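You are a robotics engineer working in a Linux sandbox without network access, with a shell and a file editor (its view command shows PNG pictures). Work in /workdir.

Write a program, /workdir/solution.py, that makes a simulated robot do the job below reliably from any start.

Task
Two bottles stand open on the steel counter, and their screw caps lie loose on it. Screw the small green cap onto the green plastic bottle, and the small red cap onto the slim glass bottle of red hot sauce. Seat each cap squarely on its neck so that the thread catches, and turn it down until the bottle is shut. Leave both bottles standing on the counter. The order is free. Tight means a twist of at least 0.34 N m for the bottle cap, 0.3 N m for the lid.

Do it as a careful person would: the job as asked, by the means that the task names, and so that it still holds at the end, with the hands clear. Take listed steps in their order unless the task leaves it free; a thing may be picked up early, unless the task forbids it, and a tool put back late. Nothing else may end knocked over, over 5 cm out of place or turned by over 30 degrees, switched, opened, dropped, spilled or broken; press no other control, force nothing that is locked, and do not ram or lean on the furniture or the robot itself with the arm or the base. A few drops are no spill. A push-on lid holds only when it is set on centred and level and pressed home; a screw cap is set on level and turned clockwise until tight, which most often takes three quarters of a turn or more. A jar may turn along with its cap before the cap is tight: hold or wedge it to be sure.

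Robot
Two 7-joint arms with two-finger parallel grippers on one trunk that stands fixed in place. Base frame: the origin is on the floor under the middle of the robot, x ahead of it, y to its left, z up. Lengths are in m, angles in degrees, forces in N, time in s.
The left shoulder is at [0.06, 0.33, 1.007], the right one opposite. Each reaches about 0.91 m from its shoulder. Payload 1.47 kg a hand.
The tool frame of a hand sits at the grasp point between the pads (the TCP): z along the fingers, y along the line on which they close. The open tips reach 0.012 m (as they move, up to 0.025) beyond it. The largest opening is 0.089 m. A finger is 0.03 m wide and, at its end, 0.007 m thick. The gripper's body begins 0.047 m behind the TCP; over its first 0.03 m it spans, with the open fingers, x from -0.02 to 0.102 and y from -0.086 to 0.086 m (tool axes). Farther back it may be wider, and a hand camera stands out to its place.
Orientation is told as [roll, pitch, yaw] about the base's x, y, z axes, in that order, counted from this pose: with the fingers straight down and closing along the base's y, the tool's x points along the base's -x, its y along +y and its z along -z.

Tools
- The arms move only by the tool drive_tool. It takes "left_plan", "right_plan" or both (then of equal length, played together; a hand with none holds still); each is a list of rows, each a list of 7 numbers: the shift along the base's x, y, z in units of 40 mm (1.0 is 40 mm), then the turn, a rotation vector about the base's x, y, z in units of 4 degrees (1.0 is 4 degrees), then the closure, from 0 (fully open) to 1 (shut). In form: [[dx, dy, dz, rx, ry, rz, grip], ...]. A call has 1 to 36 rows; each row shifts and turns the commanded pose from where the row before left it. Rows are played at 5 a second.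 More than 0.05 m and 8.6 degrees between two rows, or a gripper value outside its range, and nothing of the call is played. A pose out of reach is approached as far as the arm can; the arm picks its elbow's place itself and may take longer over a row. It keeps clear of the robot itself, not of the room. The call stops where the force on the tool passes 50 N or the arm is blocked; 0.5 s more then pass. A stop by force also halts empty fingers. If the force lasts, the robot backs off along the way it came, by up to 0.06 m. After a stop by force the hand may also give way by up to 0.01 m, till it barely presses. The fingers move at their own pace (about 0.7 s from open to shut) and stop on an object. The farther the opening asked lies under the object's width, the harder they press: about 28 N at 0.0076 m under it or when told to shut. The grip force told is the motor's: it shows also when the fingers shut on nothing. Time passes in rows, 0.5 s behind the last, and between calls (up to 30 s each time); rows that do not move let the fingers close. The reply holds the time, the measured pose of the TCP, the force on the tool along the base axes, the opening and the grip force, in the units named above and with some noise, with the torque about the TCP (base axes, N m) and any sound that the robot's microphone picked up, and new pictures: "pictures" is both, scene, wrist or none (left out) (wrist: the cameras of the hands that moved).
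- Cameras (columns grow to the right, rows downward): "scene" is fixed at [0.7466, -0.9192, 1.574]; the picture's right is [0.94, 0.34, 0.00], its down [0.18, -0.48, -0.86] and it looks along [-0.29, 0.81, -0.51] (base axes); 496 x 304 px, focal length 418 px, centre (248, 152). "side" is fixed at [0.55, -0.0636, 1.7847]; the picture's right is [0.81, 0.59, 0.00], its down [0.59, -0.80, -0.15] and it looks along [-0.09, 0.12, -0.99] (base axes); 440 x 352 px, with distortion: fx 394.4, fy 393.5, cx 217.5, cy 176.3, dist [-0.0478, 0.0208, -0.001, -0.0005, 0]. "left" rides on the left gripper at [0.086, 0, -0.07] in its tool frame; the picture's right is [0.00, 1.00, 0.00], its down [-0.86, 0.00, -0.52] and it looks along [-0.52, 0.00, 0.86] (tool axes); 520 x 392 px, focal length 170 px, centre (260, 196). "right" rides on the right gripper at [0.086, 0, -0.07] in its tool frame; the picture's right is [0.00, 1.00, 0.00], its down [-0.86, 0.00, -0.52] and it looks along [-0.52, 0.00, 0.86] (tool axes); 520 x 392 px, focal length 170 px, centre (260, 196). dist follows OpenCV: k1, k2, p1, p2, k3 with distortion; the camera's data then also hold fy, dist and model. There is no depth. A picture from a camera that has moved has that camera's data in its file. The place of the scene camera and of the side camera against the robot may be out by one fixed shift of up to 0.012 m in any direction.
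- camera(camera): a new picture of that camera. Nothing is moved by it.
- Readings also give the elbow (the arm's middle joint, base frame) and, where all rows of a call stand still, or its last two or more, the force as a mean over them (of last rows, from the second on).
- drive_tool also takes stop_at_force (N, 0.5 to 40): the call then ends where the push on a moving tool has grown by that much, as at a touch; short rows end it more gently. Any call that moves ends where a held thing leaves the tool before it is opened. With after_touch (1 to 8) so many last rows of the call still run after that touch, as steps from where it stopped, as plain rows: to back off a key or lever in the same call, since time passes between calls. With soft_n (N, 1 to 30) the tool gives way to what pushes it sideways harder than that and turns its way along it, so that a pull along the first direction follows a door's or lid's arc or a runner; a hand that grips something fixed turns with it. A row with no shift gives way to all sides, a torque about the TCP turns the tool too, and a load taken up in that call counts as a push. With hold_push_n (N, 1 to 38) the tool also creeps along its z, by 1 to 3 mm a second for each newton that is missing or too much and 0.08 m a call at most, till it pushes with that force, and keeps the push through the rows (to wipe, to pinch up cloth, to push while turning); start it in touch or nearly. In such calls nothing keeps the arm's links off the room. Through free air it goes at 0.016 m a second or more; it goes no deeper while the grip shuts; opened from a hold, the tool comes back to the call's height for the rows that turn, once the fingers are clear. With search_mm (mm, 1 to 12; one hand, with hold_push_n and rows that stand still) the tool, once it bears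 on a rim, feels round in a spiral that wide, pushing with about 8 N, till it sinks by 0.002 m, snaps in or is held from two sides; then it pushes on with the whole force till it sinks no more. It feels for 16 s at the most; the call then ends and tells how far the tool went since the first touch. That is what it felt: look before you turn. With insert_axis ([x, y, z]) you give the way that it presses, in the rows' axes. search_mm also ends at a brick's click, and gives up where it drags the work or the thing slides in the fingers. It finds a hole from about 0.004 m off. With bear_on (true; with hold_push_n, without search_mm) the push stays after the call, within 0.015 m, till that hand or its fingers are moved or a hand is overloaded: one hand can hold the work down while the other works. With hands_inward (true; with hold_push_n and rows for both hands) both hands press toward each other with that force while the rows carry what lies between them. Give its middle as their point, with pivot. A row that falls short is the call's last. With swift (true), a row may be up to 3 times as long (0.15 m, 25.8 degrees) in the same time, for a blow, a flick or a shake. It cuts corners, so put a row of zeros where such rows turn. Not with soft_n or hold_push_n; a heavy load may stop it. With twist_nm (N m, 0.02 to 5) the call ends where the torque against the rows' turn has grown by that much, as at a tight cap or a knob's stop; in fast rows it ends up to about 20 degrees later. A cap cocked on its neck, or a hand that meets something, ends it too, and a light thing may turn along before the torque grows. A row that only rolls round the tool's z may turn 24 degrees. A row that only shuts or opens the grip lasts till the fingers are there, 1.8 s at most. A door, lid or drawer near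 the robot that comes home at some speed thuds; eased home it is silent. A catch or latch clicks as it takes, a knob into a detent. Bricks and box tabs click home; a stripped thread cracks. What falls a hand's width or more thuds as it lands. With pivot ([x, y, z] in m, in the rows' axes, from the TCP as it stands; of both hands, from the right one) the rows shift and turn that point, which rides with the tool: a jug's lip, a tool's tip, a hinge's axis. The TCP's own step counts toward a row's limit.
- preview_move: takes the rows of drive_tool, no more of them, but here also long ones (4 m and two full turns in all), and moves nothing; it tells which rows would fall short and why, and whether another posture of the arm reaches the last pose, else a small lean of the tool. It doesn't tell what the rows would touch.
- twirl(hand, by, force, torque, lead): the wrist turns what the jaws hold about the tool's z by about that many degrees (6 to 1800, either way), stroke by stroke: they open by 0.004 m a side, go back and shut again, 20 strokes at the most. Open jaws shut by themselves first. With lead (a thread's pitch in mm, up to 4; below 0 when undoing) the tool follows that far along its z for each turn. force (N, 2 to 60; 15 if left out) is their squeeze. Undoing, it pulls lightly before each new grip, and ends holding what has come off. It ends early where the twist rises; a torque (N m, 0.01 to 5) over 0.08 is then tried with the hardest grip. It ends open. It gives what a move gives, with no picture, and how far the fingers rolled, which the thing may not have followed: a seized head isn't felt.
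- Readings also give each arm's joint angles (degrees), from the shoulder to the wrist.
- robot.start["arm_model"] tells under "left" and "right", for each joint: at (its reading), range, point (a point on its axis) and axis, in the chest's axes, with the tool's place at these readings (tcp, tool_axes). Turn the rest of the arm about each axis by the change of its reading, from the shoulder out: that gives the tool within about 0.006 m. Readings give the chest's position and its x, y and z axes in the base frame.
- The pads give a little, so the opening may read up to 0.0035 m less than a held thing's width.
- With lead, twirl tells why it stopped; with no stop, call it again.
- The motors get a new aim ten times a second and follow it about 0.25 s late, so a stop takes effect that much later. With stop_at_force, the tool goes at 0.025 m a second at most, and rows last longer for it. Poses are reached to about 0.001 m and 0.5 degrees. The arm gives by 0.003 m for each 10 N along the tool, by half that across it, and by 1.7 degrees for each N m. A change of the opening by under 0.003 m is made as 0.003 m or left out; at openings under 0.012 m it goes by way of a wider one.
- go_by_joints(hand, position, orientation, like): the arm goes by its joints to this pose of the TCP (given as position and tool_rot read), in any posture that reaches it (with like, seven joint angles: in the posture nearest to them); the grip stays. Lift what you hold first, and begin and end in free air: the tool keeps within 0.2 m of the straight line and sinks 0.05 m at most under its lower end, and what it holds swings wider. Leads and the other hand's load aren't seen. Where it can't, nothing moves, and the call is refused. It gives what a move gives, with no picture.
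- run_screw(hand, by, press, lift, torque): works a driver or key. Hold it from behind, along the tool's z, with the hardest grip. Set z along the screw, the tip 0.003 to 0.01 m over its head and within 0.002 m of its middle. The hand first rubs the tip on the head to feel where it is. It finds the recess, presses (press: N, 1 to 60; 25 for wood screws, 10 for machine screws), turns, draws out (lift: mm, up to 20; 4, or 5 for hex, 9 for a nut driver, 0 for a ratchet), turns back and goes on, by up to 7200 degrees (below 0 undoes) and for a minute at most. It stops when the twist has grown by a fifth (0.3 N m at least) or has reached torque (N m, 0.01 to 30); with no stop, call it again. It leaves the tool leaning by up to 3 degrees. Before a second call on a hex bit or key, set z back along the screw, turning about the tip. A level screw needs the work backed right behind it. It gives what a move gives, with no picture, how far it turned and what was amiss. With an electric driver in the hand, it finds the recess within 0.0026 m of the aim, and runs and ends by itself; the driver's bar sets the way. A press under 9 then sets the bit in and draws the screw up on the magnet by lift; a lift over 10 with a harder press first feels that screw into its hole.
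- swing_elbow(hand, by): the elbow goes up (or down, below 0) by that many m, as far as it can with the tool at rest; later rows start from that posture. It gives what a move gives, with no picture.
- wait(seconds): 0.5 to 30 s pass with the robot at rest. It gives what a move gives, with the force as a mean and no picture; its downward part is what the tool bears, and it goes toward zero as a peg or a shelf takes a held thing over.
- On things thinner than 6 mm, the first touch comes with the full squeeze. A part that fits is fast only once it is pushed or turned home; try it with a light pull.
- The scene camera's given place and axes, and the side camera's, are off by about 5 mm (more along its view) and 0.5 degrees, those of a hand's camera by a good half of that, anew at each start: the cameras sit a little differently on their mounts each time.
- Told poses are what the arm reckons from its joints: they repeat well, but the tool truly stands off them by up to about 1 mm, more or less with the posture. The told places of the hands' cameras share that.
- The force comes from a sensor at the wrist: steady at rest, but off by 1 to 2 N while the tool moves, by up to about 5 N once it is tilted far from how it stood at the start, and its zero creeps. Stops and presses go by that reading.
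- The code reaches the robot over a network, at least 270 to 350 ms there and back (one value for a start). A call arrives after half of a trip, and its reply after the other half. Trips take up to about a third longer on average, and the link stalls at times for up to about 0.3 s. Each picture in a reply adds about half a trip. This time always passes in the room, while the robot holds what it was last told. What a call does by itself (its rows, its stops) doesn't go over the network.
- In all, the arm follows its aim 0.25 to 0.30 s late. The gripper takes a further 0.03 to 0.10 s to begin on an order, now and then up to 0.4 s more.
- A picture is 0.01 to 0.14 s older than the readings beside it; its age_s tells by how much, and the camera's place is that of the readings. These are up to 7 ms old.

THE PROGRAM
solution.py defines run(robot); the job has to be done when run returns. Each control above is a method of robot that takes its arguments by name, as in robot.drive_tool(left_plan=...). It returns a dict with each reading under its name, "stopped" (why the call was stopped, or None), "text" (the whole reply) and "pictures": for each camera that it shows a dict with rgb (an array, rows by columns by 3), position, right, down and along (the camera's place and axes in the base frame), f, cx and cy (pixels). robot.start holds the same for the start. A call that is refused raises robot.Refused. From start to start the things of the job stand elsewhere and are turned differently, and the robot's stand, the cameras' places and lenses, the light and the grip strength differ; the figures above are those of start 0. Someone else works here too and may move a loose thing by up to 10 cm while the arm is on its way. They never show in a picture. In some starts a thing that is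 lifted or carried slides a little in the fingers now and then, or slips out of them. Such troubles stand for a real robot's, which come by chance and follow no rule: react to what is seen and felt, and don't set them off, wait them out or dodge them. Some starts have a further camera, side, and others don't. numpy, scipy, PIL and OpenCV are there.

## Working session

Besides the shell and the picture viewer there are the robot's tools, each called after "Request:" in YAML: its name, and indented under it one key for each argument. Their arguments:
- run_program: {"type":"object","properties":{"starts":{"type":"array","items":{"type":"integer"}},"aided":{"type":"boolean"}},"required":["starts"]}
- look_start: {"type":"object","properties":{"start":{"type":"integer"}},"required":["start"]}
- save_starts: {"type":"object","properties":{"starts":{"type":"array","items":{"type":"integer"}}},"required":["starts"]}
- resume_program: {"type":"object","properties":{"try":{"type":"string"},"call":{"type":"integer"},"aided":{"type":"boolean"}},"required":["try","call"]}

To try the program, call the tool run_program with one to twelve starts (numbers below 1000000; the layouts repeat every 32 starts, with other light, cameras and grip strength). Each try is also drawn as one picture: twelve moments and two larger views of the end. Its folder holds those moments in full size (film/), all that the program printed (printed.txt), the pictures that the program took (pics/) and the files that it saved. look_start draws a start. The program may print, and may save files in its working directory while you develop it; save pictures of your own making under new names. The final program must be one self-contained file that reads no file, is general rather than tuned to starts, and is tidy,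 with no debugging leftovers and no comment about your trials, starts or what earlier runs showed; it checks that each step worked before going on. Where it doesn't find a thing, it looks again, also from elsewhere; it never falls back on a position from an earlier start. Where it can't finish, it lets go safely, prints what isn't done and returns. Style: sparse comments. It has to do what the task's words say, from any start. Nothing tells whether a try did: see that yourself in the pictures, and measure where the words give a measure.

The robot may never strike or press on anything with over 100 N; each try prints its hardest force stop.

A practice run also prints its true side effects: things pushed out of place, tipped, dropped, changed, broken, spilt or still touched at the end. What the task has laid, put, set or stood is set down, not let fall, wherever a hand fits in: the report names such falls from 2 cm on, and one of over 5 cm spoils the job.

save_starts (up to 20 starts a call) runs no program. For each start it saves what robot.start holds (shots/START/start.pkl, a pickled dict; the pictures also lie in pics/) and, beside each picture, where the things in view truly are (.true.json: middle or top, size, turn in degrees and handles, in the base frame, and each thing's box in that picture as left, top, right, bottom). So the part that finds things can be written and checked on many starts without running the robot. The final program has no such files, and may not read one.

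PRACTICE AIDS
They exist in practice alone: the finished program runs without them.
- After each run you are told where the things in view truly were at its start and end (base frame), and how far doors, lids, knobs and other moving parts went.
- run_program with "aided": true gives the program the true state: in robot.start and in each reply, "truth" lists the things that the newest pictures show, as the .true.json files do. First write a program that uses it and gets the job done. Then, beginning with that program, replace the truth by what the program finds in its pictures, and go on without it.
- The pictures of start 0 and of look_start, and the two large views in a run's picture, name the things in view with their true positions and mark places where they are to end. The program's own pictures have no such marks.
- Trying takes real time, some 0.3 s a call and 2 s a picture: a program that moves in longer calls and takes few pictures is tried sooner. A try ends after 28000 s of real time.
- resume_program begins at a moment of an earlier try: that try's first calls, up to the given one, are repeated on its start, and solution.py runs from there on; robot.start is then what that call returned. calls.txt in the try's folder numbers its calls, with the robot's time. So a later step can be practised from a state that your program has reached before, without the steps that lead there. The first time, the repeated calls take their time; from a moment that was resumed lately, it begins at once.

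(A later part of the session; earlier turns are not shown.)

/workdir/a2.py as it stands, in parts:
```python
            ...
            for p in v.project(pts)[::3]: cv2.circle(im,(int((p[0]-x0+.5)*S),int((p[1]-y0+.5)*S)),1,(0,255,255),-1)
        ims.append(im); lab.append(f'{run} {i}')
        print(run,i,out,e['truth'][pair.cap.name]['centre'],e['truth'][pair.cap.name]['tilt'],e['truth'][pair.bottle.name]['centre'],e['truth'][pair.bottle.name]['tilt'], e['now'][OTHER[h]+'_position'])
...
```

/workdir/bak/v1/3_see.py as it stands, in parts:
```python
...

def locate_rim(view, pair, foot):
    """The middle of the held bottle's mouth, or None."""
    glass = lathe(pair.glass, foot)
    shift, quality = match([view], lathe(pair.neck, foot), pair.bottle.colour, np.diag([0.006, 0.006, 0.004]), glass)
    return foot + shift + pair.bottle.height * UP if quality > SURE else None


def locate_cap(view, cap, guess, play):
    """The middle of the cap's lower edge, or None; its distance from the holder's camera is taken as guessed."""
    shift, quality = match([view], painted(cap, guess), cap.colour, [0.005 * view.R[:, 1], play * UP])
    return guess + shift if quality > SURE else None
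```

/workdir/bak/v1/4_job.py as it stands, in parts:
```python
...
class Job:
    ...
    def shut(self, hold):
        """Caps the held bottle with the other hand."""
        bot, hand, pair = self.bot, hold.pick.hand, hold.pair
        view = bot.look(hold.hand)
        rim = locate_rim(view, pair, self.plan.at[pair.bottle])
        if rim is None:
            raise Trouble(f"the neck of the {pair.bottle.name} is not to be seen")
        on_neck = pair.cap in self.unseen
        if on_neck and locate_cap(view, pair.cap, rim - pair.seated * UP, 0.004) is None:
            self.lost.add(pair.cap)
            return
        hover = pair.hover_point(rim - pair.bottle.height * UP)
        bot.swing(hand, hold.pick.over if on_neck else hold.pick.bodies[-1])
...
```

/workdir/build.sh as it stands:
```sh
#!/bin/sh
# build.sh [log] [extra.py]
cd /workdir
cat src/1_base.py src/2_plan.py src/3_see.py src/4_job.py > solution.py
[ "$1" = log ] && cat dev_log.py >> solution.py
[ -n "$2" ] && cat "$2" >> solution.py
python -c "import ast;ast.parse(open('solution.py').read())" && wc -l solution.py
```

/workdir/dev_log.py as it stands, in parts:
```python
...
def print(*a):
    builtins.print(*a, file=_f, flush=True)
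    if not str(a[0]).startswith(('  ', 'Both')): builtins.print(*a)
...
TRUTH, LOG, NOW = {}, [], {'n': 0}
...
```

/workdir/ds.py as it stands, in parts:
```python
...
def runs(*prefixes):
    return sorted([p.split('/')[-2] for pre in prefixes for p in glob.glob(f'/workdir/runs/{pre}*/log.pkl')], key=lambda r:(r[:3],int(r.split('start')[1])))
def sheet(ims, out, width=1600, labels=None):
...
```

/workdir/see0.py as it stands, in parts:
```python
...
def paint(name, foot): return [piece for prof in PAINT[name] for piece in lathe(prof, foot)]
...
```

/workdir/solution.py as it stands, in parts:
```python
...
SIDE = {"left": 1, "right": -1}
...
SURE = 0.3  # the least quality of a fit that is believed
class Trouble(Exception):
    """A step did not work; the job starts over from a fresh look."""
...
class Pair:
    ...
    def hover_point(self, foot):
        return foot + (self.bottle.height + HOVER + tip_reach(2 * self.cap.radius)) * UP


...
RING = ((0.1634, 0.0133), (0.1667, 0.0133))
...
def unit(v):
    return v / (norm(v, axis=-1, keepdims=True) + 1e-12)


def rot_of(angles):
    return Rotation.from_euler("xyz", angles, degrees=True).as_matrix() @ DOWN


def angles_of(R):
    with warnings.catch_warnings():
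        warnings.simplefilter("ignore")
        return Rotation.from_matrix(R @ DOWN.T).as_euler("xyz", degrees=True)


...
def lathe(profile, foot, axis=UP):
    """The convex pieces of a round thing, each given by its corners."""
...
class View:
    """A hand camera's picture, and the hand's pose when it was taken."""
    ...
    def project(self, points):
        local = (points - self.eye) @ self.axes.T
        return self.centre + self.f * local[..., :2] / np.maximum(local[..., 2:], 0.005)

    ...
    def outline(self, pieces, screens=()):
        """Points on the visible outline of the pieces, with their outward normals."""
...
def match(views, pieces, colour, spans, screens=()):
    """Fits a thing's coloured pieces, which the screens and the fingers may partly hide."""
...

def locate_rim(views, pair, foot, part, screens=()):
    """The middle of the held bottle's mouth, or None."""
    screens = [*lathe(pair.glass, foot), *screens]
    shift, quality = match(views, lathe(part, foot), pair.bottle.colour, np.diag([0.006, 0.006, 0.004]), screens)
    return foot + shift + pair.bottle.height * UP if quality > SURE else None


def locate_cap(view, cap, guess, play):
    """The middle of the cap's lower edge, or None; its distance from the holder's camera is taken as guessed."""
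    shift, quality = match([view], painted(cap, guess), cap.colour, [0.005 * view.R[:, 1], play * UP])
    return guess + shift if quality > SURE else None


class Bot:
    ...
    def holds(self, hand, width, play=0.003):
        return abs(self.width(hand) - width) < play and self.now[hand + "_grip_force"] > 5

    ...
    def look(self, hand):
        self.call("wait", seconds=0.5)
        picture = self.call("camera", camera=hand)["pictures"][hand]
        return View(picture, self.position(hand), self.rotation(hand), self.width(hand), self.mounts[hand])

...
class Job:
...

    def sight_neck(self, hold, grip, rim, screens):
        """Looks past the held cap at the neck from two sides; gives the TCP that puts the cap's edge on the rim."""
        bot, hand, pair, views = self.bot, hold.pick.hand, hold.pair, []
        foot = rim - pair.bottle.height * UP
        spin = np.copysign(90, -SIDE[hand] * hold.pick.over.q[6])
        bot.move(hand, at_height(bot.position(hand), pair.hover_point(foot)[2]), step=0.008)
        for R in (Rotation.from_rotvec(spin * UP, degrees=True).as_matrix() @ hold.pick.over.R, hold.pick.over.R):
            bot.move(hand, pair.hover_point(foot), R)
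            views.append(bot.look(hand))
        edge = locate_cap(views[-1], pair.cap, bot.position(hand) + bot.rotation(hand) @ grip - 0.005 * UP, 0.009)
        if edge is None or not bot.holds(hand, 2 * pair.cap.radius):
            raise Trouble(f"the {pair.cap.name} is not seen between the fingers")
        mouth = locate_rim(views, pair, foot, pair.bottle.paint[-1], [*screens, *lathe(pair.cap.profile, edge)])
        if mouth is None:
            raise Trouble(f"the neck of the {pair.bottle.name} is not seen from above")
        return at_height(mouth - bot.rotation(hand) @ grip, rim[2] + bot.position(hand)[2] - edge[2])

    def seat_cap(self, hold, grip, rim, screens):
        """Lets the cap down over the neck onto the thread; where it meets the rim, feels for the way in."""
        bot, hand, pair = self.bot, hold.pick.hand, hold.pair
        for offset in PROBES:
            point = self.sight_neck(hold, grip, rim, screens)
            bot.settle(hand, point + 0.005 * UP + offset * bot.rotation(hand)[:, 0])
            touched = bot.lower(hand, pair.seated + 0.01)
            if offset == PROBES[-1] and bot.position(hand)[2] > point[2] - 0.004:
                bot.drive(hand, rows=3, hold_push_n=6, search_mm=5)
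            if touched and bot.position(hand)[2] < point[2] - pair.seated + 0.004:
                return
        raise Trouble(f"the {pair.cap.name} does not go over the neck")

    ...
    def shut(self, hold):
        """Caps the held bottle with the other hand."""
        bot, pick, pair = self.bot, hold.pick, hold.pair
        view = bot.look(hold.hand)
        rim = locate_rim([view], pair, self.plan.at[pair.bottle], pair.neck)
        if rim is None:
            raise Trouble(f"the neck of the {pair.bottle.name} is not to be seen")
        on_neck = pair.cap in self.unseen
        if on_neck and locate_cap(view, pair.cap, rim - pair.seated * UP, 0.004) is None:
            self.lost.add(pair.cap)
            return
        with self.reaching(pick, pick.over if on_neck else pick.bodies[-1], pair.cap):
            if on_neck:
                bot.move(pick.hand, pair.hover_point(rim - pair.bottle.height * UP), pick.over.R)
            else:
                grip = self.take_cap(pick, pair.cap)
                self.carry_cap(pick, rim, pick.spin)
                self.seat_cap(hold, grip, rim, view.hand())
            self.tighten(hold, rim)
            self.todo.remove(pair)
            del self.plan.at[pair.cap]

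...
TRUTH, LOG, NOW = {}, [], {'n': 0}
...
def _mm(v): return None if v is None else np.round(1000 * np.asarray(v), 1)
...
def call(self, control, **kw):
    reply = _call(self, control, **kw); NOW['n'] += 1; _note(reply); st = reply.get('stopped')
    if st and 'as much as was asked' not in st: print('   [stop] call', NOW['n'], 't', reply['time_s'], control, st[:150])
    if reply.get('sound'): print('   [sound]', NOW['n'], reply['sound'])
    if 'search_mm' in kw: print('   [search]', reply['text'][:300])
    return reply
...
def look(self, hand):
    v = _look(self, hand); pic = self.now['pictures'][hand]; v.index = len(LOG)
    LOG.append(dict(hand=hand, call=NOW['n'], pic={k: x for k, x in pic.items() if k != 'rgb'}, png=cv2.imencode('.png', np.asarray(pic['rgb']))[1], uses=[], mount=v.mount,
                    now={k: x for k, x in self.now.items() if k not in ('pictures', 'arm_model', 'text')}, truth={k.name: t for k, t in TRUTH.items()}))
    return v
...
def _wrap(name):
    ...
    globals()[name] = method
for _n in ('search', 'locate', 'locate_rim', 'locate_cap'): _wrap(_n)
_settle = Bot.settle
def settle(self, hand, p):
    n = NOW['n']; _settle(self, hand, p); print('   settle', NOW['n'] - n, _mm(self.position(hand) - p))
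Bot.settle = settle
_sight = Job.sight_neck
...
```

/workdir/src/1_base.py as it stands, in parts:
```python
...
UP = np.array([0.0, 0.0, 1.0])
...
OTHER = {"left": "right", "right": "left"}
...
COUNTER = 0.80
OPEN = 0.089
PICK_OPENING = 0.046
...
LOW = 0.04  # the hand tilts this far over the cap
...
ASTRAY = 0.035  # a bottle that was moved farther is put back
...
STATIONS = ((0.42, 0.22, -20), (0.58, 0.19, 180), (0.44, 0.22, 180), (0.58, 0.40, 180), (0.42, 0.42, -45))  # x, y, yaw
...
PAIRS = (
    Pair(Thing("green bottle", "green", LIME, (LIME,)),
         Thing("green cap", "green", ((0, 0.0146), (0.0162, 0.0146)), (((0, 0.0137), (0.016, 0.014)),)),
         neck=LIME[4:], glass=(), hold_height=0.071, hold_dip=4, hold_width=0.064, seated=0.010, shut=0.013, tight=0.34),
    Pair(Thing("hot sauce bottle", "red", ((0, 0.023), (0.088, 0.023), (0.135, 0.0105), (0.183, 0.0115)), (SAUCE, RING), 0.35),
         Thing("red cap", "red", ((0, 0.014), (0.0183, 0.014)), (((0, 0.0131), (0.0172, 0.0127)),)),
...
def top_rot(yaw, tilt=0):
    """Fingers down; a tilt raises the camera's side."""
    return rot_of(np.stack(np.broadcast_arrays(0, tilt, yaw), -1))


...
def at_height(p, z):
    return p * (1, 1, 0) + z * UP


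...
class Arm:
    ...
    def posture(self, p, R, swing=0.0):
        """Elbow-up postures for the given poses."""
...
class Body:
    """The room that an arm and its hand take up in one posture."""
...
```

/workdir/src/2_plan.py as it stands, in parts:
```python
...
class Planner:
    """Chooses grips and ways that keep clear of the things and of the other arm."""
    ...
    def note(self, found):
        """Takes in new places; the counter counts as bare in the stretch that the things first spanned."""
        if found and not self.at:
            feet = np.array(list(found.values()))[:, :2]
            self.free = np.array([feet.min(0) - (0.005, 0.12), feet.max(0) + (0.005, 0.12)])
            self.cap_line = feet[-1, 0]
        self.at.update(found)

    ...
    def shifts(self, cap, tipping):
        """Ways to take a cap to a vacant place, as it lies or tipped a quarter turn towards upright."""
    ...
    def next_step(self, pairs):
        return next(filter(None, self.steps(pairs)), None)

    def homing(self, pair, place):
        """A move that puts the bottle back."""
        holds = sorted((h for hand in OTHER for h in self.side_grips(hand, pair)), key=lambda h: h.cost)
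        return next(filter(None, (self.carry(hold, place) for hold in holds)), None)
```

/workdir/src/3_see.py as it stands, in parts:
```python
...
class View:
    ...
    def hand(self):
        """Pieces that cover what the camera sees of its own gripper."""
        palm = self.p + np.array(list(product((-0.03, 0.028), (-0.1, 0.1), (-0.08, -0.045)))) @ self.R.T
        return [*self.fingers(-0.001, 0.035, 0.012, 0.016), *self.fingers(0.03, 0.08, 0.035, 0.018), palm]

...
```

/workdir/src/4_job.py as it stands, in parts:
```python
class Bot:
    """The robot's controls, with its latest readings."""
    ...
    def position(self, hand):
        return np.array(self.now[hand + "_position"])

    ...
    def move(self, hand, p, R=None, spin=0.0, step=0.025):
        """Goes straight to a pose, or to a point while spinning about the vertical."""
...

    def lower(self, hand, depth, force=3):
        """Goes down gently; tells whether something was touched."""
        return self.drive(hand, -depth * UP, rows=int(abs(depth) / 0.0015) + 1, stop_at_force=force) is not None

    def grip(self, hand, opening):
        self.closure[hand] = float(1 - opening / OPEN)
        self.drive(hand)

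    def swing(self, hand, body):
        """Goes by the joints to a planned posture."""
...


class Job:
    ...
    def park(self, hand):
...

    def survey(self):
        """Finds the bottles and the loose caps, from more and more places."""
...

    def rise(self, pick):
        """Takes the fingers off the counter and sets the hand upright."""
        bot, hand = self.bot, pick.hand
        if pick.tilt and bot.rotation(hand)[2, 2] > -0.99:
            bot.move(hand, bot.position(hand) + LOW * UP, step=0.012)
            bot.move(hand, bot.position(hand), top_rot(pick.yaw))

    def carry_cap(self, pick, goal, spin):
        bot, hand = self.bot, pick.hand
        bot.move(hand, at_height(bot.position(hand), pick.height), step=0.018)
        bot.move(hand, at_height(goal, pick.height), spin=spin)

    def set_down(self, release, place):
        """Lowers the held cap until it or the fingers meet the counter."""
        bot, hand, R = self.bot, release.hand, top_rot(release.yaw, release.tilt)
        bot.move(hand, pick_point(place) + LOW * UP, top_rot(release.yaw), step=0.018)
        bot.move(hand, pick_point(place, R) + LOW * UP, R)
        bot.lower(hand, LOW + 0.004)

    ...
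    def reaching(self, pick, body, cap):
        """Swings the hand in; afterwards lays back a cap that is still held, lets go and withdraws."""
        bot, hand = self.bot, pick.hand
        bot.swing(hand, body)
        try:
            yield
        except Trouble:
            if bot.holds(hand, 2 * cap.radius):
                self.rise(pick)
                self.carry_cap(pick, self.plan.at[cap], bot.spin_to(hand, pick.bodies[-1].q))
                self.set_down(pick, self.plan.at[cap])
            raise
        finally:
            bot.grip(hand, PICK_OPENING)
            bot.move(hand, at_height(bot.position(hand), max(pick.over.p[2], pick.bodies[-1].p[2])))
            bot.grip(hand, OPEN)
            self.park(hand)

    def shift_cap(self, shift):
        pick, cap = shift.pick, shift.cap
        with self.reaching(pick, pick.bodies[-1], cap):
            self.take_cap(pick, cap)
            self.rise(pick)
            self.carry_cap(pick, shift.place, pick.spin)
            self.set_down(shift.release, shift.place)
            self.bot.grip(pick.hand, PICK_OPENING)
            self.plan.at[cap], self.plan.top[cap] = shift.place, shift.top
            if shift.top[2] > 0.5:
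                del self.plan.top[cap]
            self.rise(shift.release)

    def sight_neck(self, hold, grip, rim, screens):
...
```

```bash
cd /workdir && cat > sub.py <<'E'
B,P,S,J,D='src/1_base.py','src/2_plan.py','src/3_see.py','src/4_job.py','dev_log.py'
def sub(path, old, new, count=1):
    s=open(path).read(); assert s.count(old)>=1, (path, old); open(path,'w').write(s.replace(old,new,count))
def between(path, start, end, new):
    s=open(path).read(); a=s.index(start); b=s.index(end,a) if end else len(s); open(path,'w').write(s[:a]+new+s[b:])
E
python - <<'E'
from sub import *
between(J,'    def rise(self, pick)','    def carry_cap','')
sub(J,'''    def lower(self, hand, depth, force=3):''','''    def rise(self, hand, height):
        """Takes a downward hand straight up; a tilted one is set upright on the way."""
        _, tilt, yaw = self.now[hand + "_tool_rot"]
        if abs(tilt) > 5:
            self.move(hand, self.position(hand) + LOW * UP, step=0.012)
            self.move(hand, self.position(hand), top_rot(yaw))
        self.move(hand, at_height(self.position(hand), height), step=0.018)

    def lower(self, hand, depth, force=3):''')
between(J,'    def carry_cap','    def set_down','''    def carry_cap(self, pick, goal, spin):
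        self.bot.rise(pick.hand, pick.height)
        self.bot.move(pick.hand, at_height(goal, pick.height), spin=spin)

''')
sub(J,'''                self.rise(pick)
                self.carry_cap(pick, self''','''                self.carry_cap(pick, self''')
sub(J,'''            self.rise(pick)
''','')
sub(J,'''            self.bot.grip(pick.hand, PICK_OPENING)
            self.plan.at[cap], self''','''            self.plan.at[cap], self''')
sub(J,'''            self.rise(shift.release)
''','')
sub(J,'''bot.move(hand, at_height(bot.position(hand), max(pick.over.p[2], pick.bodies[-1].p[2])))''','''bot.rise(hand, max(pick.over.p[2], pick.bodies[-1].p[2]))''')
E
./build.sh log
cat > tplan.py <<'E'
"""tplan.py A B [seed [mode]]  mode: noise | move | drop"""
import pickle, json, glob, time, sys
exec(open('src/1_base.py').read()+open('src/2_plan.py').read())
np.set_printoptions(precision=3,suppress=True,linewidth=200)
NM={'lime juice bottle':PAIRS[0].bottle,'hot sauce bottle':PAIRS[1].bottle,'bottle cap':PAIRS[0].cap,'lid':PAIRS[1].cap}
def load(i):
    s=pickle.load(open(f'shots/{i}/start.pkl','rb')); at={}
    for f in glob.glob(f'shots/{i}/pics/*.true.json'):
        for t in json.load(open(f))['things']:
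            if t['name'] in NM: at[NM[t['name']]]=np.r_[t['centre'][:2],0.8]
    if PAIRS[0].cap not in at: at[PAIRS[0].cap]=at[PAIRS[1].cap]-(0,0.46,0)
    return s,{k:at[k] for k in NM.values()}
def play(P):
    todo=list(PAIRS); msg=''; home=dict(P.at)
    for _ in range(12):
        if not todo: break
        h=P.next_step(todo)
        if not h: msg+=' NO PLAN!!! '+str({k.name:v[:2] for k,v in P.at.items()})+str(list(P.top.values())); break
        if isinstance(h,Shift):
            msg+=f' | SHIFT {h.cap.colour[0]} {h.pick.hand[0]} {(100*(h.place-P.at[h.cap])[:2]).round().astype(int)} t{h.pick.tilt},{h.release.tilt} y{h.pick.yaw:.0f},{h.release.yaw} h{h.pick.height:.2f}'
            P.at[h.cap]=h.place; P.top[h.cap]=h.top
            if h.top[2]>.5: del P.top[h.cap]
            continue
        sh=(h.place-P.at[h.pair.bottle])[:2]*100
        msg+=f' | {h.pair.cap.colour[0]} {h.hand[0]} y{h.yaw:.0f} c{h.cost:.1f}'+(f' sh{sh.round().astype(int)}' if sh.any() else '')+(' HIGH' if h.lift>0.01 else '')
        if h.pick: todo.remove(h.pair); del P.at[h.pair.cap]
        else: msg+=' CLEARING'
        if not (h.pick and norm(sh)>3.5): P.at[h.pair.bottle]=h.place
    else: msg+=' LOOP!!!'
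    for pair in PAIRS:
        if norm(P.at[pair.bottle]-home[pair.bottle])>ASTRAY and not todo:
            h=P.homing(pair,home[pair.bottle]); msg+=' | home' if h else ' | NO HOME!!!'
            if h: P.at[pair.bottle]=h.place
    return msg
if __name__=='__main__':
  seed=int(sys.argv[3]) if len(sys.argv)>3 else 0; mode=sys.argv[4] if len(sys.argv)>4 else ''
  for i in range(int(sys.argv[1]),int(sys.argv[2])):
    rng=np.random.default_rng(1000*seed+i); s,at=load(i); x0=at[PAIRS[1].cap][0]; msg=''
    if mode: at={k:v+rng.normal(0,0.0015,3)*(1,1,0) for k,v in at.items()}
    P=Planner(s); P.note(at)
    while mode in('move','drop'):
        t=list(at)[rng.integers(4) if mode=='move' else rng.integers(2,4)]; a=rng.uniform(0,6.28); p=at[t]+rng.uniform(0.04,0.1 if mode=='move' else 0.22)*np.array([np.cos(a),np.sin(a),0])
        if x0-0.085<p[0]<x0+0.14 and all(np.linalg.norm(p-v)>t.radius+k.radius+(0.015 if mode=='move' else 0) for k,v in at.items() if k!=t):
            P.note({t:p}); msg=f'{t.name} {p[:2]}'
            if mode=='drop':
                k=rng.integers(3); a=rng.uniform(0,6.28)
                if k: P.top[t]=-UP if k==1 else np.array([np.cos(a),np.sin(a),0]); msg+=' down' if k==1 else ' side'
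            break
    t=time.time(); print(i,msg,play(P),f'{time.time()-t:.1f}s',flush=True)
E
export OMP_NUM_THREADS=1; (timeout 500 python tplan.py 0 16 1 noise > v/p1.txt 2>&1 &) ; timeout 500 python tplan.py 16 32 1 noise > v/p2.txt 2>&1; sleep 5; cat v/p1.txt v/p2.txt | cut -c1-220
```

```text
1189 solution.py
0   | g l y-5 c0.3 | r r y10 c1.0 sh[-2 -7] 4.3s
1   | g l y25 c0.1 | r r y0 c0.6 1.7s
2   | g l y0 c0.3 | r r y5 c0.7 sh[ 0 -5] 1.3s
3   | r r y-55 c0.2 | g l y-85 c0.3 1.1s
4   | r r y-15 c0.3 | r r y-15 c0.0 sh[ 0 -2] CLEARING | g l y-75 c1.2 sh[-10  -5] 9.2s
5   | g l y0 c0.4 | r r y10 c1.0 sh[-2 -7] 4.8s
6   | r r y-40 c0.1 | g l y-85 c0.3 1.2s
7   | r r y-25 c0.7 sh[-5  0] | g l y-15 c1.3 sh[ 0 -2] 5.1s
8   | g l y45 c0.6 | g r y85 c0.3 sh[  0 -17] CLEARING | r r y20 c0.9 | home 4.4s
9   | r r y0 c0.0 | g l y5 c0.7 1.2s
10   | r r y-15 c0.7 sh[-5  0] | g l y-15 c0.8 sh[0 5] 1.9s
11   | r r y75 c0.9 sh[0 5] | g l y-30 c2.0 sh[-10  10] 4.3s
12   | g l y45 c0.1 | r r y35 c1.7 sh[0 5] 2.4s
13   | g l y-25 c1.0 sh[ 0 -7] | r r y75 c1.0 sh[ 0 -5] 2.4s
14   | g l y45 c0.8 sh[-5 -2] | r r y40 c1.9 sh[ 0 10] 3.4s
15   | g l y10 c0.0 | g r y-40 c0.1 sh[  0 -22] CLEARING | r r y-25 c0.9 sh[-5  5] | home 5.9s
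16   | r r y-10 c0.9 sh[-5  0] | g l y-70 c1.6 sh[-5 15] 1.9s
17   | g l y15 c0.3 | r r y20 c0.9 sh[ 0 -7] 1.2s
18   | g l y0 c0.3 | r r y15 c0.0 sh[ 0 10] CLEARING | SHIFT r l [ 0 -2] t0,0 y45,45 h0.88 | r r y20 c0.9 | home 64.2s
19   | g l y45 c0.1 | g r y85 c0.4 sh[  0 -15] CLEARING | r r y10 c0.7 sh[ 0 -5] | home 3.8s
20   | g l y15 c0.1 | g r y-35 c0.1 sh[  0 -22] CLEARING | r r y-20 c0.6 sh[-2  0] | home 3.6s
21   | g l y-15 c0.9 sh[0 3] | r r y-15 c1.0 sh[-10   0] 6.0s
22   | r r y10 c0.6 | g l y20 c0.7 sh[-2  0] 1.7s
23   | g l y20 c0.1 | g r y-20 c0.1 sh[ 0 -2] CLEARING | r r y10 c2.2 sh[ -7 -15] 7.3s
24   | g l y35 c0.1 | g r y-5 c0.0 sh[ 0 -7] CLEARING | r r y15 c2.5 sh[ -2 -15] | home 6.1s
25   | g l y15 c0.6 sh[-2 -2] | r r y20 c1.4 sh[-7 -7] 3.1s
26   | r r y-10 c0.0 | g l y-15 c0.5 1.6s
27   | r r y-15 c0.7 sh[-2  3] | r l y10 c0.0 sh[0 5] CLEARING | g l y-10 c2.9 sh[ 0 20] | home 6.0s
28   | g l y5 c0.2 | r r y5 c1.0 sh[-2 -7] 3.8s
29   | r r y-5 c0.9 sh[  0 -10] | g l y55 c2.1 sh[-10  -7] 1.8s
30   | r r y-30 c0.1 | g l y-30 c1.5 sh[ -2 -10] 2.4s
31   | r r y10 c0.5 | g l y35 c0.7 sh[-2  0] 2.4s
```

```bash
cd /workdir && export OMP_NUM_THREADS=1; (timeout 3000 python tplan.py 0 32 1 drop > v/p1.txt 2>&1 &)
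```

```text
(no output)
```

Request:
run_program:
  starts: [1]
  aided: true

```text
start 1: the program ran to its end; ended at 382 s after 192 calls; force stops 0; side effects: none; picture: runs/025_start1/film.png
truly, at the start (base frame, m): lime juice bottle middle [0.559, 0.019, 0.871], turned -168.0 degrees; hot sauce bottle middle [0.477, 0.135, 0.891], turned -16.0 degrees; lid middle [0.53, 0.23, 0.809], turned 180.0 degrees; bottle cap middle [0.53, -0.23, 0.808], turned 180.0 degrees
truly, at the end (base frame, m): lime juice bottle middle [0.556, 0.017, 0.871], turned -163.0 degrees; hot sauce bottle middle [0.476, 0.11, 0.891], turned -15.0 degrees
truly, parts that move: right counter drawer slides from 0 (shut) to 380 (open) mm: 0 at the start, 0 to 0 on the way, 0 at the end; left counter drawer slides from 0 (shut) to 380 (open) mm: 0 at the start, 0 to 0 on the way, 0 at the end
```

```bash
cd /workdir; cat runs/025_start1/dev.txt | grep -v "locate .*bottle q" | cut -c1-200; cut -c1-250 v/p1.txt
```

```text
   view 3 call 12 search green bottle q 0.67 [-1.9 -0.9  0.5]
   view 3 call 12 search hot sauce bottle q 0.03 [-1.2 -0.8  0.5]
   view 3 call 12 search green cap q 0.69 [-0.1 -0.6  0.1]
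   view 3 call 12 search red cap q 0.02 [-2.3 -1.1  0.1]
  step 14 green cap left 20.0 [0. 0. 0.] lift 0.0 True
   view 8 call 30 locate_rim green bottle q 0.49 [ 0.4 -0.1 -1.6]
   view 9 call 35 locate green cap q 0.72 [-2.1  1.2 -0.1]
   view 10 call 38 locate green cap q 0.67 [-0.5  0.8 -0.1]
   lower 40 right 47.0 went 39.4 True
   view 11 call 42 locate green cap q 0.62 [-0.2  0.8 -0.1]
   view 13 call 53 locate_cap green cap q 0.58 [0.5 0.1 0.3]
   view 13 call 53 locate_rim green bottle q 0.64 [-0.8  0.4 -2.3]
   sight grip [-0.2 -0.  25.1] cap-reckoned [-0.   0.3  0. ] point-rim [  0.9   0.5 -25.2]
   settle 4 [ 0.2 -0.3 -0.7]
   lower 58 right 20.0 went 14.0 True
   [stop] call 61 t 135.5 twirl the twist at the wrist rose to the torque asked for
   view 14 call 65 locate_cap green cap q 0.47 [-0.7 -0.7  0.7]
   twirl the twist at the wrist rose to the torque asked for 254.0 [-0.0001  0.0003 -0.0009]
  step 73 red cap right 0.0 [ 0.    -0.025  0.   ] lift 0.004 True
   lower 90 right 8.0 went 4.3 True
   view 20 call 97 locate_rim hot sauce bottle q 0.84 [-0.6 -0.   1.7]
   view 21 call 102 locate red cap q 0.78 [-2.5  0.8 -0.2]
   view 22 call 105 locate red cap q 0.73 [-1.5  0.6 -0.1]
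   lower 107 left 47.0 went 40.2 True
   view 23 call 109 locate red cap q 0.64 [-0.9  0.7 -0.1]
   view 25 call 120 locate_cap red cap q 0.65 [-0.6  0.7 -1.1]
   view 25 call 120 locate_rim hot sauce bottle q 0.51 [ 1.4  0.8 -4.5]
   sight grip [ 0.6  0.  24.9] cap-reckoned [ 0.   0.3 -0.8] point-rim [ -0.8   0.8 -24.1]
   settle 7 [ 0.5 -0.  -0.3]
   lower 128 left 21.5 went 3.5 True
   view 27 call 135 locate_cap red cap q 0.65 [-0.4  0.9 -1.2]
   view 27 call 135 locate_rim hot sauce bottle q 0.76 [ 0.4  0.7 -2.3]
   sight grip [ 0.6  0.  24.9] cap-reckoned [-0.   0.5 -0.7] point-rim [ -1.8   0.8 -24.2]
   settle 2 [-0.   0.   0.6]
   lower 138 left 21.5 went 4.8 True
   view 29 call 145 locate_cap red cap q 0.65 [-0.7  0.9 -1.7]
   view 29 call 145 locate_rim hot sauce bottle q 0.77 [ 2.4  0.5 -6.4]
   sight grip [ 0.6  0.  24.9] cap-reckoned [ 0.  -0.1 -0.9] point-rim [  0.2   0.6 -24. ]
   settle 7 [ 0.1  1.2 -0.2]
   lower 153 left 21.5 went 3.7 True
   view 31 call 160 locate_cap red cap q 0.65 [-0.5  0.2 -1.5]
   view 31 call 160 locate_rim hot sauce bottle q 0.75 [ 1.2  0.8 -5. ]
   sight grip [ 0.6  0.  24.9] cap-reckoned [ 0.  -0.  -0.8] point-rim [ -0.9   0.8 -24.1]
   settle 1 [-0.1  0.2  0.5]
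   lower 162 left 21.5 went 4.6 True
   [stop] call 163 t 302.7 drive_tool stopped in row 3 (left hand): it sank and bears again, or is held from two sides; the commanded pose is now the measured one
   [search] time_s: 302.7
left_position: [0.4758, 0.1102, 0.9965]
left_tool_rot: [0.4, -0.2, -180.0]
left_wrist_force: [-0.1, -0.8, 1.4]
left_mean force: [-0.05, -0.39, 5.42]
left_torque: [0.04, -0.04, -0.03]
left_grip_width: 0.0272
left_grip_force: 28.0
left_joint angles: [16.6, -0.9, 11.0, 113.1, 0.6, 67.9, 2
   [stop] call 166 t 331.5 twirl the twist at the wrist rose to the torque asked for
   view 32 call 170 locate_cap red cap q 0.56 [-0.5 -0.5  0.6]
   twirl the twist at the wrist rose to the torque asked for 258.0 [ 0.      0.0004 -0.0002]
   view 36 call 190 search green bottle q 0.59 [-1.7  0.2  0.5]
   view 36 call 190 search hot sauce bottle q 0.08 [-1.8 -0.6  0.5]
Both bottles are shut and stand on the counter.
  end t 381.9 calls 192 pics 37
0 green cap [ 0.516 -0.155] side  | r r y10 c1.0 sh[-2 -7] | g l y5 c0.0 sh[0 8] CLEARING | SHIFT g r [ 3 -5] t0,55 y55,135 h0.88 | g l y15 c0.1 | home 4.7s
1 green cap [ 0.527 -0.103] side  | r r y0 c0.6 | SHIFT g r [ 0 -7] t0,0 y76,75 h0.88 | SHIFT g r [ 0 -2] t0,55 y-105,-90 h0.88 | g l y25 c0.1 4.2s
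2 red cap [0.62  0.222] down  | g l y0 c0.3 | SHIFT r l [-10  13] t0,0 y60,75 h0.88 | SHIFT r l [ 0 -2] t-33,55 y105,105 h0.88 | SHIFT r l [0 3] t0,55 y105,105 h0.88 | r r y5 c0.0 2.9s
3 red cap [0.552 0.147] side  | SHIFT r l [-7  3] t0,55 y-139,-135 h0.88 | r r y-55 c0.2 | g l y-85 c0.3 1.6s
4 red cap [0.531 0.15 ] side  | r l y30 c0.1 sh[ 0 30] CLEARING | g l y10 c2.6 sh[ -2 -15] | g r y85 c0.3 sh[  0 -27] CLEARING | SHIFT r l [ 0 -2] t0,55 y-149,-135 h0.88 | r r y30 c0.1 | home | home 13.7s
5 red cap [0.576 0.047]  | g l y0 c0.4 | r r y-15 c0.9 sh[0 5] 3.7s
6 green cap [ 0.59  -0.219] side  | r r y-40 c0.1 | SHIFT g r [-10   5] t0,0 y198,165 h0.88 | SHIFT g r [ 0 -7] t0,55 y-15,-75 h0.88 | g l y-85 c0.3 4.7s
7 red cap [0.653 0.15 ] down  | g l y-15 c1.3 sh[ 0 -2] | SHIFT r l [-7  0] t0,0 y30,30 h0.88 | SHIFT r l [ 0 -2] t-33,55 y75,75 h0.88 | SHIFT r l [0 3] t0,55 y75,75 h0.88 | r r y-25 c0.7 sh[-5  0] 4.9s
8 red cap [0.596 0.128] down  | g l y45 c0.6 | r l y-85 c0.3 sh[ 0 23] CLEARING | SHIFT r l [-5  5] t0,0 y-150,-150 h0.88 | SHIFT r l [0 3] t-33,55 y-165,-150 h0.88 | SHIFT r l [ 0 -2] t0,55 y-150,-165 h0.88 | g r y-15 c0.0 sh[  0 -10] CLEARING | SHI
9 green cap [ 0.519 -0.087] side  | r r y0 c0.0 | g l y0 c0.5 sh[  0 -27] CLEARING | SHIFT g l [-5  0] t0,55 y47,-165 h0.88 | g l y-20 c1.0 sh[-10   0] | home 4.5s
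10 green cap [ 0.627 -0.415] down  | r r y-15 c0.7 sh[-5  0] | SHIFT g r [-7  3] t0,0 y-45,-45 h0.88 | SHIFT g r [-2  0] t-33,55 y-120,-120 h0.88 | SHIFT g r [3 0] t0,55 y-120,-120 h0.88 | g l y-15 c0.1 4.5s
11 red cap [0.561 0.144] down  | g l y-30 c2.0 sh[-10  10] | SHIFT r l [3 5] t0,0 y-75,-75 h0.88 | SHIFT r l [0 3] t-33,55 y-120,-120 h0.88 | SHIFT r l [ 0 -2] t0,55 y-120,-135 h0.88 | r r y0 c0.8 sh[0 5] 4.1s
12 red cap [0.652 0.431] down  | g l y45 c0.1 | SHIFT r l [-12   3] t0,0 y-120,-120 h0.88 | SHIFT r l [-2  0] t-33,55 y165,120 h0.88 | SHIFT r l [3 0] t0,55 y120,120 h0.88 | r r y35 c0.2 1.9s
13 red cap [0.524 0.092] side  | SHIFT r l [ 0 -2] t0,55 y123,-135 h0.88 | r r y0 c0.9 sh[-5  3] | g l y-25 c1.0 sh[ 0 -7] 5.0s
14 green cap [ 0.587 -0.055] down  | r r y40 c1.9 sh[ 0 10] | SHIFT g r [-5  0] t0,0 y-90,-90 h0.88 | SHIFT g l [ 0 -2] t-33,55 y-150,-150 h0.88 | SHIFT g r [ 0 -2] t0,55 y-150,-75 h0.88 | g l y45 c0.8 sh[-5 -2] 3.8s
15 red cap [0.447 0.017] side  | SHIFT r l [ 3 10] t0,55 y67,75 h0.88 | g l y10 c0.0 | g r y-40 c0.1 sh[  0 -15] CLEARING | r r y-25 c1.0 sh[-10   0] | home 50.2s
16 red cap [0.634 0.091]  | r r y-10 c0.8 sh[-7 -2] | g l y-70 c1.6 sh[-5 15] 1.6s
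17 red cap [0.606 0.311]  | r r y20 c0.1 | g l y15 c0.3 1.4s
18 red cap [0.476 0.099]  | g l y0 c0.3 | SHIFT r l [ 5 -2] t0,0 y45,45 h0.88 | r r y5 c0.6 58.6s
19 green cap [ 0.584 -0.095]  | g l y45 c0.2 | g r y85 c0.4 sh[  0 -15] CLEARING | r r y10 c0.7 sh[ 0 -5] | home 3.5s
20 red cap [0.511 0.058] down  | SHIFT r l [ 3 10] t-33,55 y-105,-150 h0.88 | SHIFT r l [0 3] t0,55 y-150,-135 h0.88 | g l y15 c0.1 | g r y-35 c0.1 sh[  0 -22] CLEARING | r r y-20 c0.6 sh[-2  0] | home 4.8s
21 red cap [0.457 0.022] down  | g l y-15 c0.9 sh[0 3] | SHIFT r l [ 8 13] t0,0 y60,75 h0.88 | SHIFT r l [0 3] t-33,55 y90,90 h0.88 | SHIFT r l [ 0 -2] t0,55 y90,90 h0.88 | r r y-15 c1.3 sh[-12   0] 8.5s
22 red cap [0.459 0.214] side  | g l y20 c0.7 sh[-2  0] | r r y80 c0.4 sh[  0 -30] CLEARING | SHIFT r l [3 0] t0,55 y76,75 h0.88 | r r y-55 c0.2 | home 4.5s
23 red cap [0.427 0.399]  | g l y20 c0.1 | r r y10 c0.1 1.1s
24 red cap [0.547 0.221] side  | g l y35 c0.1 | g r y-5 c0.0 sh[  0 -12] CLEARING | SHIFT r l [-2 -7] t0,55 y70,-150 h0.88 | r r y20 c0.9 sh[-5  5] | home 4.5s
25 green cap [ 0.553 -0.18 ] down  | SHIFT g r [-2  0] t-33,55 y-90,-90 h0.88 | SHIFT g r [ 0 -2] t0,55 y-90,-90 h0.88 | g l y15 c0.7 sh[-2 -2] | r r y20 c1.4 sh[-7 -7] 4.5s
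26 green cap [ 0.614 -0.136] side  | SHIFT g r [-12 -17] t0,55 y-86,-105 h0.88 | g l y5 c0.0 | r r y-10 c0.0 1.6s
27 red cap [0.571 0.3  ] side  | SHIFT r l [-2  0] t0,55 y-46,-90 h0.88 | r r y-15 c0.6 sh[-2  3] | r l y10 c0.0 sh[0 5] CLEARING | g l y-10 c2.9 sh[ 0 20] | home 6.8s
28 green cap [ 0.505 -0.029] down  | r r y5 c1.0 sh[-2 -7] | g l y5 c0.0 sh[  8 -17] CLEARING | SHIFT g l [ 3 -2] t-33,55 y75,-180 h0.88 | SHIFT g l [ 0 -2] t0,55 y-180,-180 h0.88 | g l y-5 c0.4 | home 5.4s
29 green cap [ 0.499 -0.309]  | r r y-5 c0.9 sh[  0 -10] | g l y55 c2.4 sh[-10  -7] 1.6s
30 green cap [ 0.603 -0.066]  | r r y-30 c0.1 | g l y-20 c0.1 1.1s
31 red cap [0.531 0.254]  | r r y10 c0.4 | g l y35 c0.7 sh[-2  0] 2.3s
```

```bash
cd /workdir && export OMP_NUM_THREADS=1 && cat > a3.py <<'E'
import ds, cv2, numpy as np, sys
from solution import *
def mk(e):
    h=e['hand']; return View(e['pic'],np.array(e['now'][h+'_position']),rot_of(e['now'][h+'_tool_rot']),e['now'][h+'_grip_width'],e['mount'])
if __name__=='__main__':
  ims=[];lab=[]
  for spec in sys.argv[1:]:
    run,idx=spec.split(':'); L=ds.load(run)
    for i in map(int,idx.split(',')):
      name,thing,args,out=L[i]['uses'][-1]
      pair=[p for p in PAIRS if thing in (p.cap.name,p.bottle.name)][0]
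      for e in L[i-1:i+1]:
        v=mk(e); c=np.array(e['truth'][pair.bottle.name]['centre']); foot=at_height(c,0.8)
        u=v.project(foot+0.165*UP); W,H=60,60; S=6
        x0,y0=int(u[0]-W/2),int(u[1]-H/2)
        im=cv2.resize(e['pic']['rgb'][y0:y0+H,x0:x0+W],None,fx=S,fy=S,interpolation=cv2.INTER_CUBIC)
        t=cv2.resize(np.uint8(np.clip(v.tints['red'][y0:y0+H,x0:x0+W]*500,0,255)),None,fx=S,fy=S,interpolation=cv2.INTER_CUBIC)[...,None].repeat(3,2)
        for f,col in ((out-pair.bottle.height*UP,(0,255,255)),(foot,(0,255,0))):
            pts,_=v.outline(lathe(pair.bottle.paint[-1],f),lathe(pair.glass,f))
            for p in v.project(pts): cv2.circle(t,(int((p[0]-x0+.5)*S),int((p[1]-y0+.5)*S)),1,col,-1)
        ims+=[im,t]; lab+=[f'{run} {i}','']
  ds.sheet(ims,'v/a.png',1500,lab)
E
python a3.py 025_start1:25,27,29
```

```text
(no output)
```

View /workdir/v/a.png

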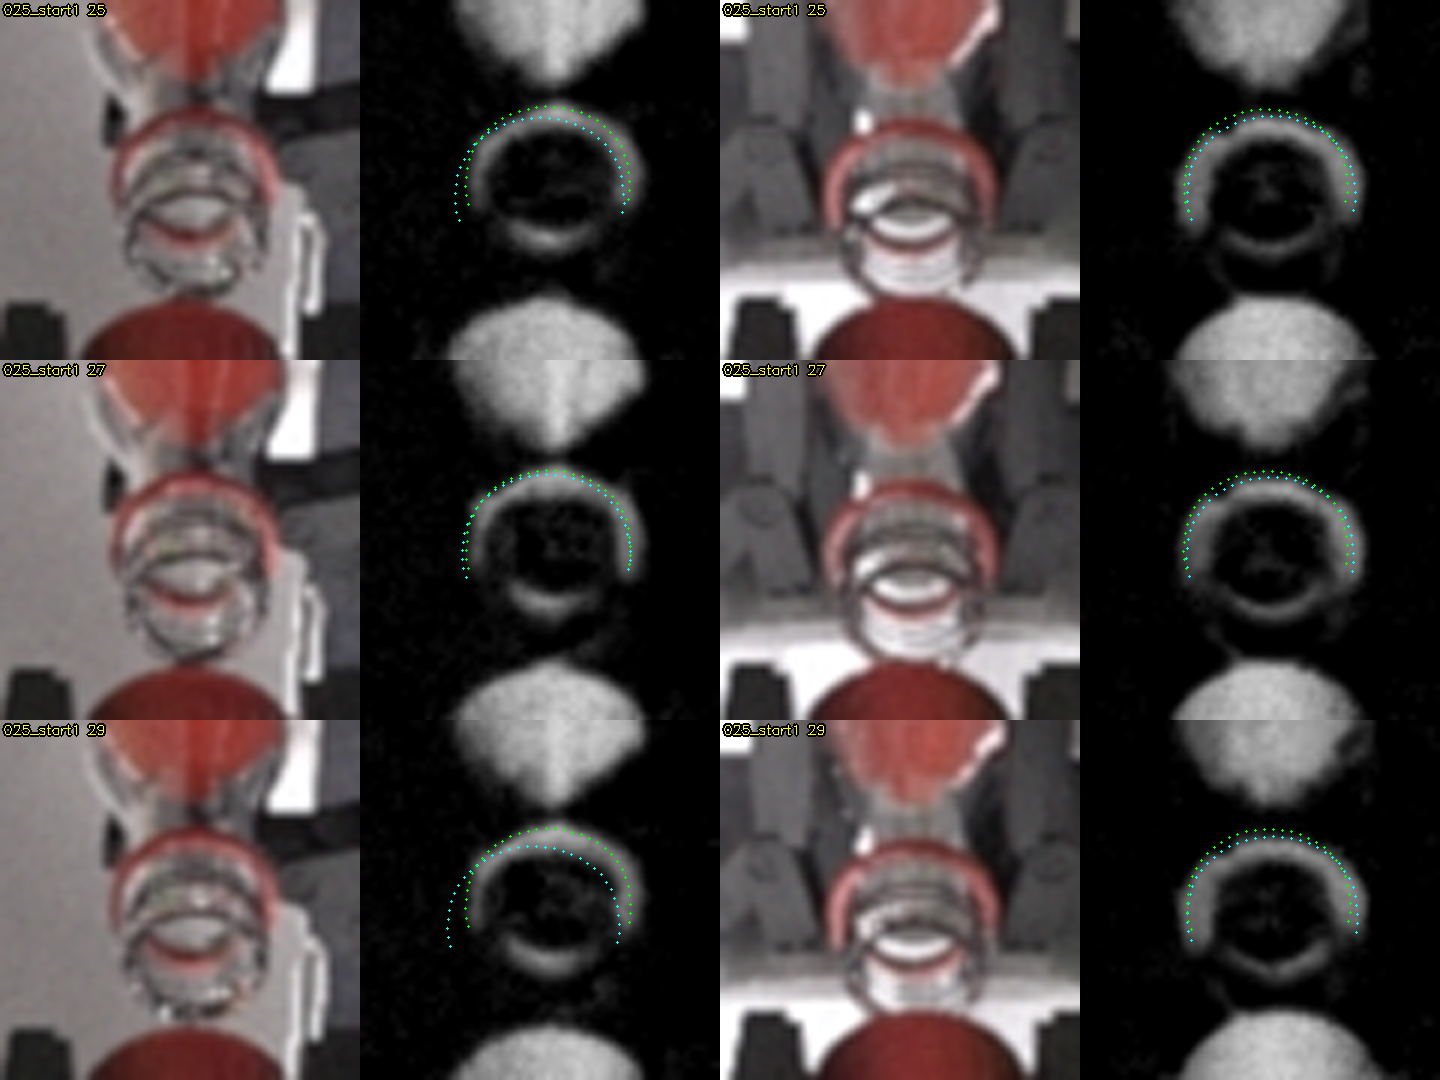

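```bash
cd /workdir && export OMP_NUM_THREADS=1 && cat > a4.py <<'E'
import ds, sys
from solution import *
from a3 import mk
import builtins; print=builtins.print
for run in ds.runs(*sys.argv[1:]):
    L=ds.load(run)
    for i,e in enumerate(L):
        if len(e['uses'])==2:
            _,thing,args,out=e['uses'][-1]; pair=[p for p in PAIRS if thing==p.bottle.name][0]
            foot=at_height(np.array(e['truth'][thing]['centre']),0.8); res=[]
            for part in ([pair.bottle.paint[-1]] if pair is PAIRS[0] else [RING, ((0.1634, 0.0138), (0.1667, 0.0138)), ((0.1634, 0.0143), (0.1667, 0.0143))]):
                m=np.zeros(3); qs=[]
                for v in map(mk,L[i-1:i+1]):
                    s,q=match([v],lathe(part,foot),pair.bottle.colour,0.005*v.R.T[:2],lathe(pair.glass,foot))
                    m+=(s@v.R[:,1])*v.R[:,1]; qs+=[round(q,2), round(1000*s@v.R[:,0],1)]
                res.append(f'{np.round(1000*m[:2],2)} {np.array(qs)}')
            print(run,i,thing[:5],foot[:2],' | '.join(res))
E
cp runs/025_start1/dev.txt v/keep.txt; python a4.py 025
```

```text
025_start1 13 green [0.559 0.018] [-1.05  0.14] [ 0.54 -3.    0.55 -2.2 ]
025_start1 25 hot s [0.476 0.11 ] [-1.22 -1.85] [ 0.69  0.4   0.62 -1.  ] | [-1.2  -1.08] [ 0.72 -0.3   0.6  -1.5 ] | [-1.25 -0.67] [ 0.71 -0.8   0.65 -2.  ]
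025_start1 27 hot s [0.476 0.11 ] [-1.17 -1.97] [ 0.68  0.6   0.6  -1.  ] | [-1.06 -1.4 ] [ 0.71 -0.1   0.62 -1.5 ] | [-1.16 -1.01] [ 0.71 -0.6   0.67 -2.  ]
025_start1 29 hot s [0.476 0.11 ] [-0.83 -0.21] [ 0.69  0.8   0.53 -1.2 ] | [-0.98 -0.31] [ 0.73  0.1   0.58 -1.8 ] | [-1.05 -0.58] [ 0.72 -0.5   0.64 -2.3 ]
025_start1 31 hot s [0.476 0.11 ] [-1.31 -0.27] [ 0.66  0.5   0.53 -1.2 ] | [-1.3  -1.02] [ 0.71 -0.1   0.59 -1.5 ] | [-1.35 -0.9 ] [ 0.71 -0.7   0.65 -2.1 ]
025_start1 36 hot s [0.476 0.11 ] [-0.    1.57] [ 0.77 -3.3   0.79 -2.7 ] | [0.  1.7] [ 0.78 -3.6   0.78 -2.9 ] | [0.   1.21] [ 0.74 -3.4   0.8  -3.  ]
```

```bash
cd /workdir && python - <<'E'
from sub import *
between(S,'def locate_rim(','def locate_cap(','''def locate_rim(view, pair, foot):
    """The middle of the held bottle's mouth as the holder sees it, or None."""
    glass = lathe(pair.glass, foot)
    shift, quality = match([view], lathe(pair.neck, foot), pair.bottle.colour, np.diag([0.006, 0.006, 0.004]), glass)
    return foot + shift + pair.bottle.height * UP if quality > SURE else None


def sideways(view, pair, foot, screens):
    """How far the bottle, seen from above, stands off its guessed place across the line of sight; or None."""
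    pieces = lathe(pair.bottle.paint[-1], foot)
    ray = unit(pieces[-1].mean(0) - view.eye)
    across = unit(np.cross(ray, UP))
    spans = [0.005 * across, 0.005 * np.cross(ray, across), 0.012 * ray]
    shift, quality = match([view], pieces, pair.bottle.colour, spans, [*lathe(pair.glass, foot), *screens])
    return shift @ across * across if quality > SURE else None


''')
sub(J,'locate_rim([view], pair, self.plan.at[pair.bottle], pair.neck)','locate_rim(view, pair, self.plan.at[pair.bottle])')
between(J,'    def sight_neck','    def seat_cap','''    def sight_neck(self, hold, grip, rim, screens):
        """Looks past the held cap at the neck from two sides; gives the TCP that puts the cap's edge on the rim."""
        bot, hand, pair = self.bot, hold.pick.hand, hold.pair
        foot = rim - pair.bottle.height * UP
        hover, yaw = pair.hover_point(foot), angles_of(hold.pick.over.R)[2]
        bot.move(hand, at_height(bot.position(hand), hover[2]), step=0.008)
        for spin in (np.copysign(90, -SIDE[hand] * hold.pick.over.q[6]), 0):
            bot.move(hand, hover, top_rot(yaw + spin))
            view = bot.look(hand)
            edge = locate_cap(view, pair.cap, view.p + view.R @ grip - 0.005 * UP, 0.009)
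            if edge is None or not bot.holds(hand, 2 * pair.cap.radius):
                raise Trouble(f"the {pair.cap.name} is not seen between the fingers")
            shift = sideways(view, pair, foot, [*screens, *lathe(pair.cap.profile, edge)])
            if shift is None:
                raise Trouble(f"the {pair.bottle.name} is not seen from above")
            foot = foot + shift
        return at_height(foot - view.R @ grip, rim[2] + view.p[2] - edge[2])

''')
sub(D,"for _n in ('search', 'locate', 'locate_rim', 'locate_cap'): _wrap(_n)","""for _n in ('search', 'locate', 'locate_rim', 'locate_cap'): _wrap(_n)
_sideways = sideways
def sideways(v, pair, foot, screens):
    out = _sideways(v, pair, foot, screens); LOG[v.index]['uses'].append(('sideways', pair.bottle.name, [foot], out))
    print('   view', v.index, 'sideways q %.2f' % NOW['q'], _mm(out)); return out""")
sub(D,"print('   [search]', reply['text'][:300])","print('   [search]', reply['time_s'], self.position(kw and [k for k in kw if k.endswith('_plan')][0][:-5]))")
E
./build.sh log; export OMP_NUM_THREADS=1; cat > a4.py <<'E'
import ds, sys, time
from solution import *
from solution import _sideways
from a3 import mk
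import builtins; print=builtins.print
for run in ds.runs(*sys.argv[1:]):
    L=ds.load(run)
    for i,e in enumerate(L):
        if len(e['uses'])==2 and e['uses'][0][0]=='locate_cap':
            _,thing,args,out=e['uses'][-1]; pair=[p for p in PAIRS if thing==p.bottle.name][0]
            foot=at_height(np.array(e['truth'][thing]['centre']),0.8); t=time.time()
            print(run,i,thing[:5],foot[:2],np.round(1000*sum(_sideways(v,pair,foot,[]) for v in map(mk,L[i-1:i+1])),2),time.time()-t)
E
python a4.py 025; ps aux | grep tplan | head -3
```

```text
1204 solution.py
025_start1 13 green [0.559 0.018] [-0.96 -0.4   0.  ] 0.3254356384277344
025_start1 25 hot s [0.476 0.11 ] [-1.17 -0.67  0.  ] 0.11871170997619629
025_start1 27 hot s [0.476 0.11 ] [-1.02 -0.78  0.  ] 0.10568690299987793
025_start1 29 hot s [0.476 0.11 ] [-1.01 -0.67  0.  ] 0.11058521270751953
025_start1 31 hot s [0.476 0.11 ] [-1.2  -0.68  0.  ] 0.09466767311096191
agent     5115  0.0  0.0   4320  2652 ?        S    17:26   0:00 grep tplan
```

```bash
cd /workdir && cat > x4.py <<'E'
TOPS = {}
_look2 = Bot.look
def look2(self, hand):
    v = _look2(self, hand); LOG[-1]['tops'] = {k.name: t.copy() for k, t in TOPS.items()}; return v
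Bot.look = look2
def stations(job, n):
    for x, y, yaw in STATIONS[:n]:
        for hand, arm in job.plan.arms.items():
            job.bot.swing(hand, Body(arm, arm.posture(np.array([x, y * arm.side, 1.14]), top_rot(yaw * arm.side)), OPEN)); job.bot.look(hand); LOG[-1]['station'] = True
    for hand in OTHER: job.park(hand)
def run(robot):
    import time
    job = Job(robot); caps = [p.cap for p in PAIRS]
    try:
        for c in caps: TOPS[c] = UP
        job.survey()
        for k in range(4):
            for c in caps:
                sign = -1 if k < 2 else 1
                job.plan.top[c] = sign * TOPS[c]
                sh = next(job.plan.shifts(c, True), None) or next(job.plan.shifts(c, False), None)
                if not sh: print('  no shift', c.name); continue
                print('  shift', NOW['n'], c.name, sh.pick.hand, job.plan.at[c], job.plan.top[c], sh.pick.yaw, sh.pick.tilt, 'to', sh.place, sh.top, sh.release.yaw, sh.release.tilt)
                try: job.shift_cap(sh); TOPS[c] = sign * sh.top
                except Trouble as t: print('  trouble', t)
            stations(job, 3)
            for c in caps:
                t = TRUTH[c]; print('  true', c.name, t, 'miss', _mm(np.array(t['centre']) - job.plan.at[c]), TOPS[c])
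                job.plan.at[c] = at_height(np.array(t['centre']), COUNTER)
    finally:
        pickle.dump(LOG, open('log.pkl', 'wb'))
E
./build.sh log x4.py
```

```text
1235 solution.py
```

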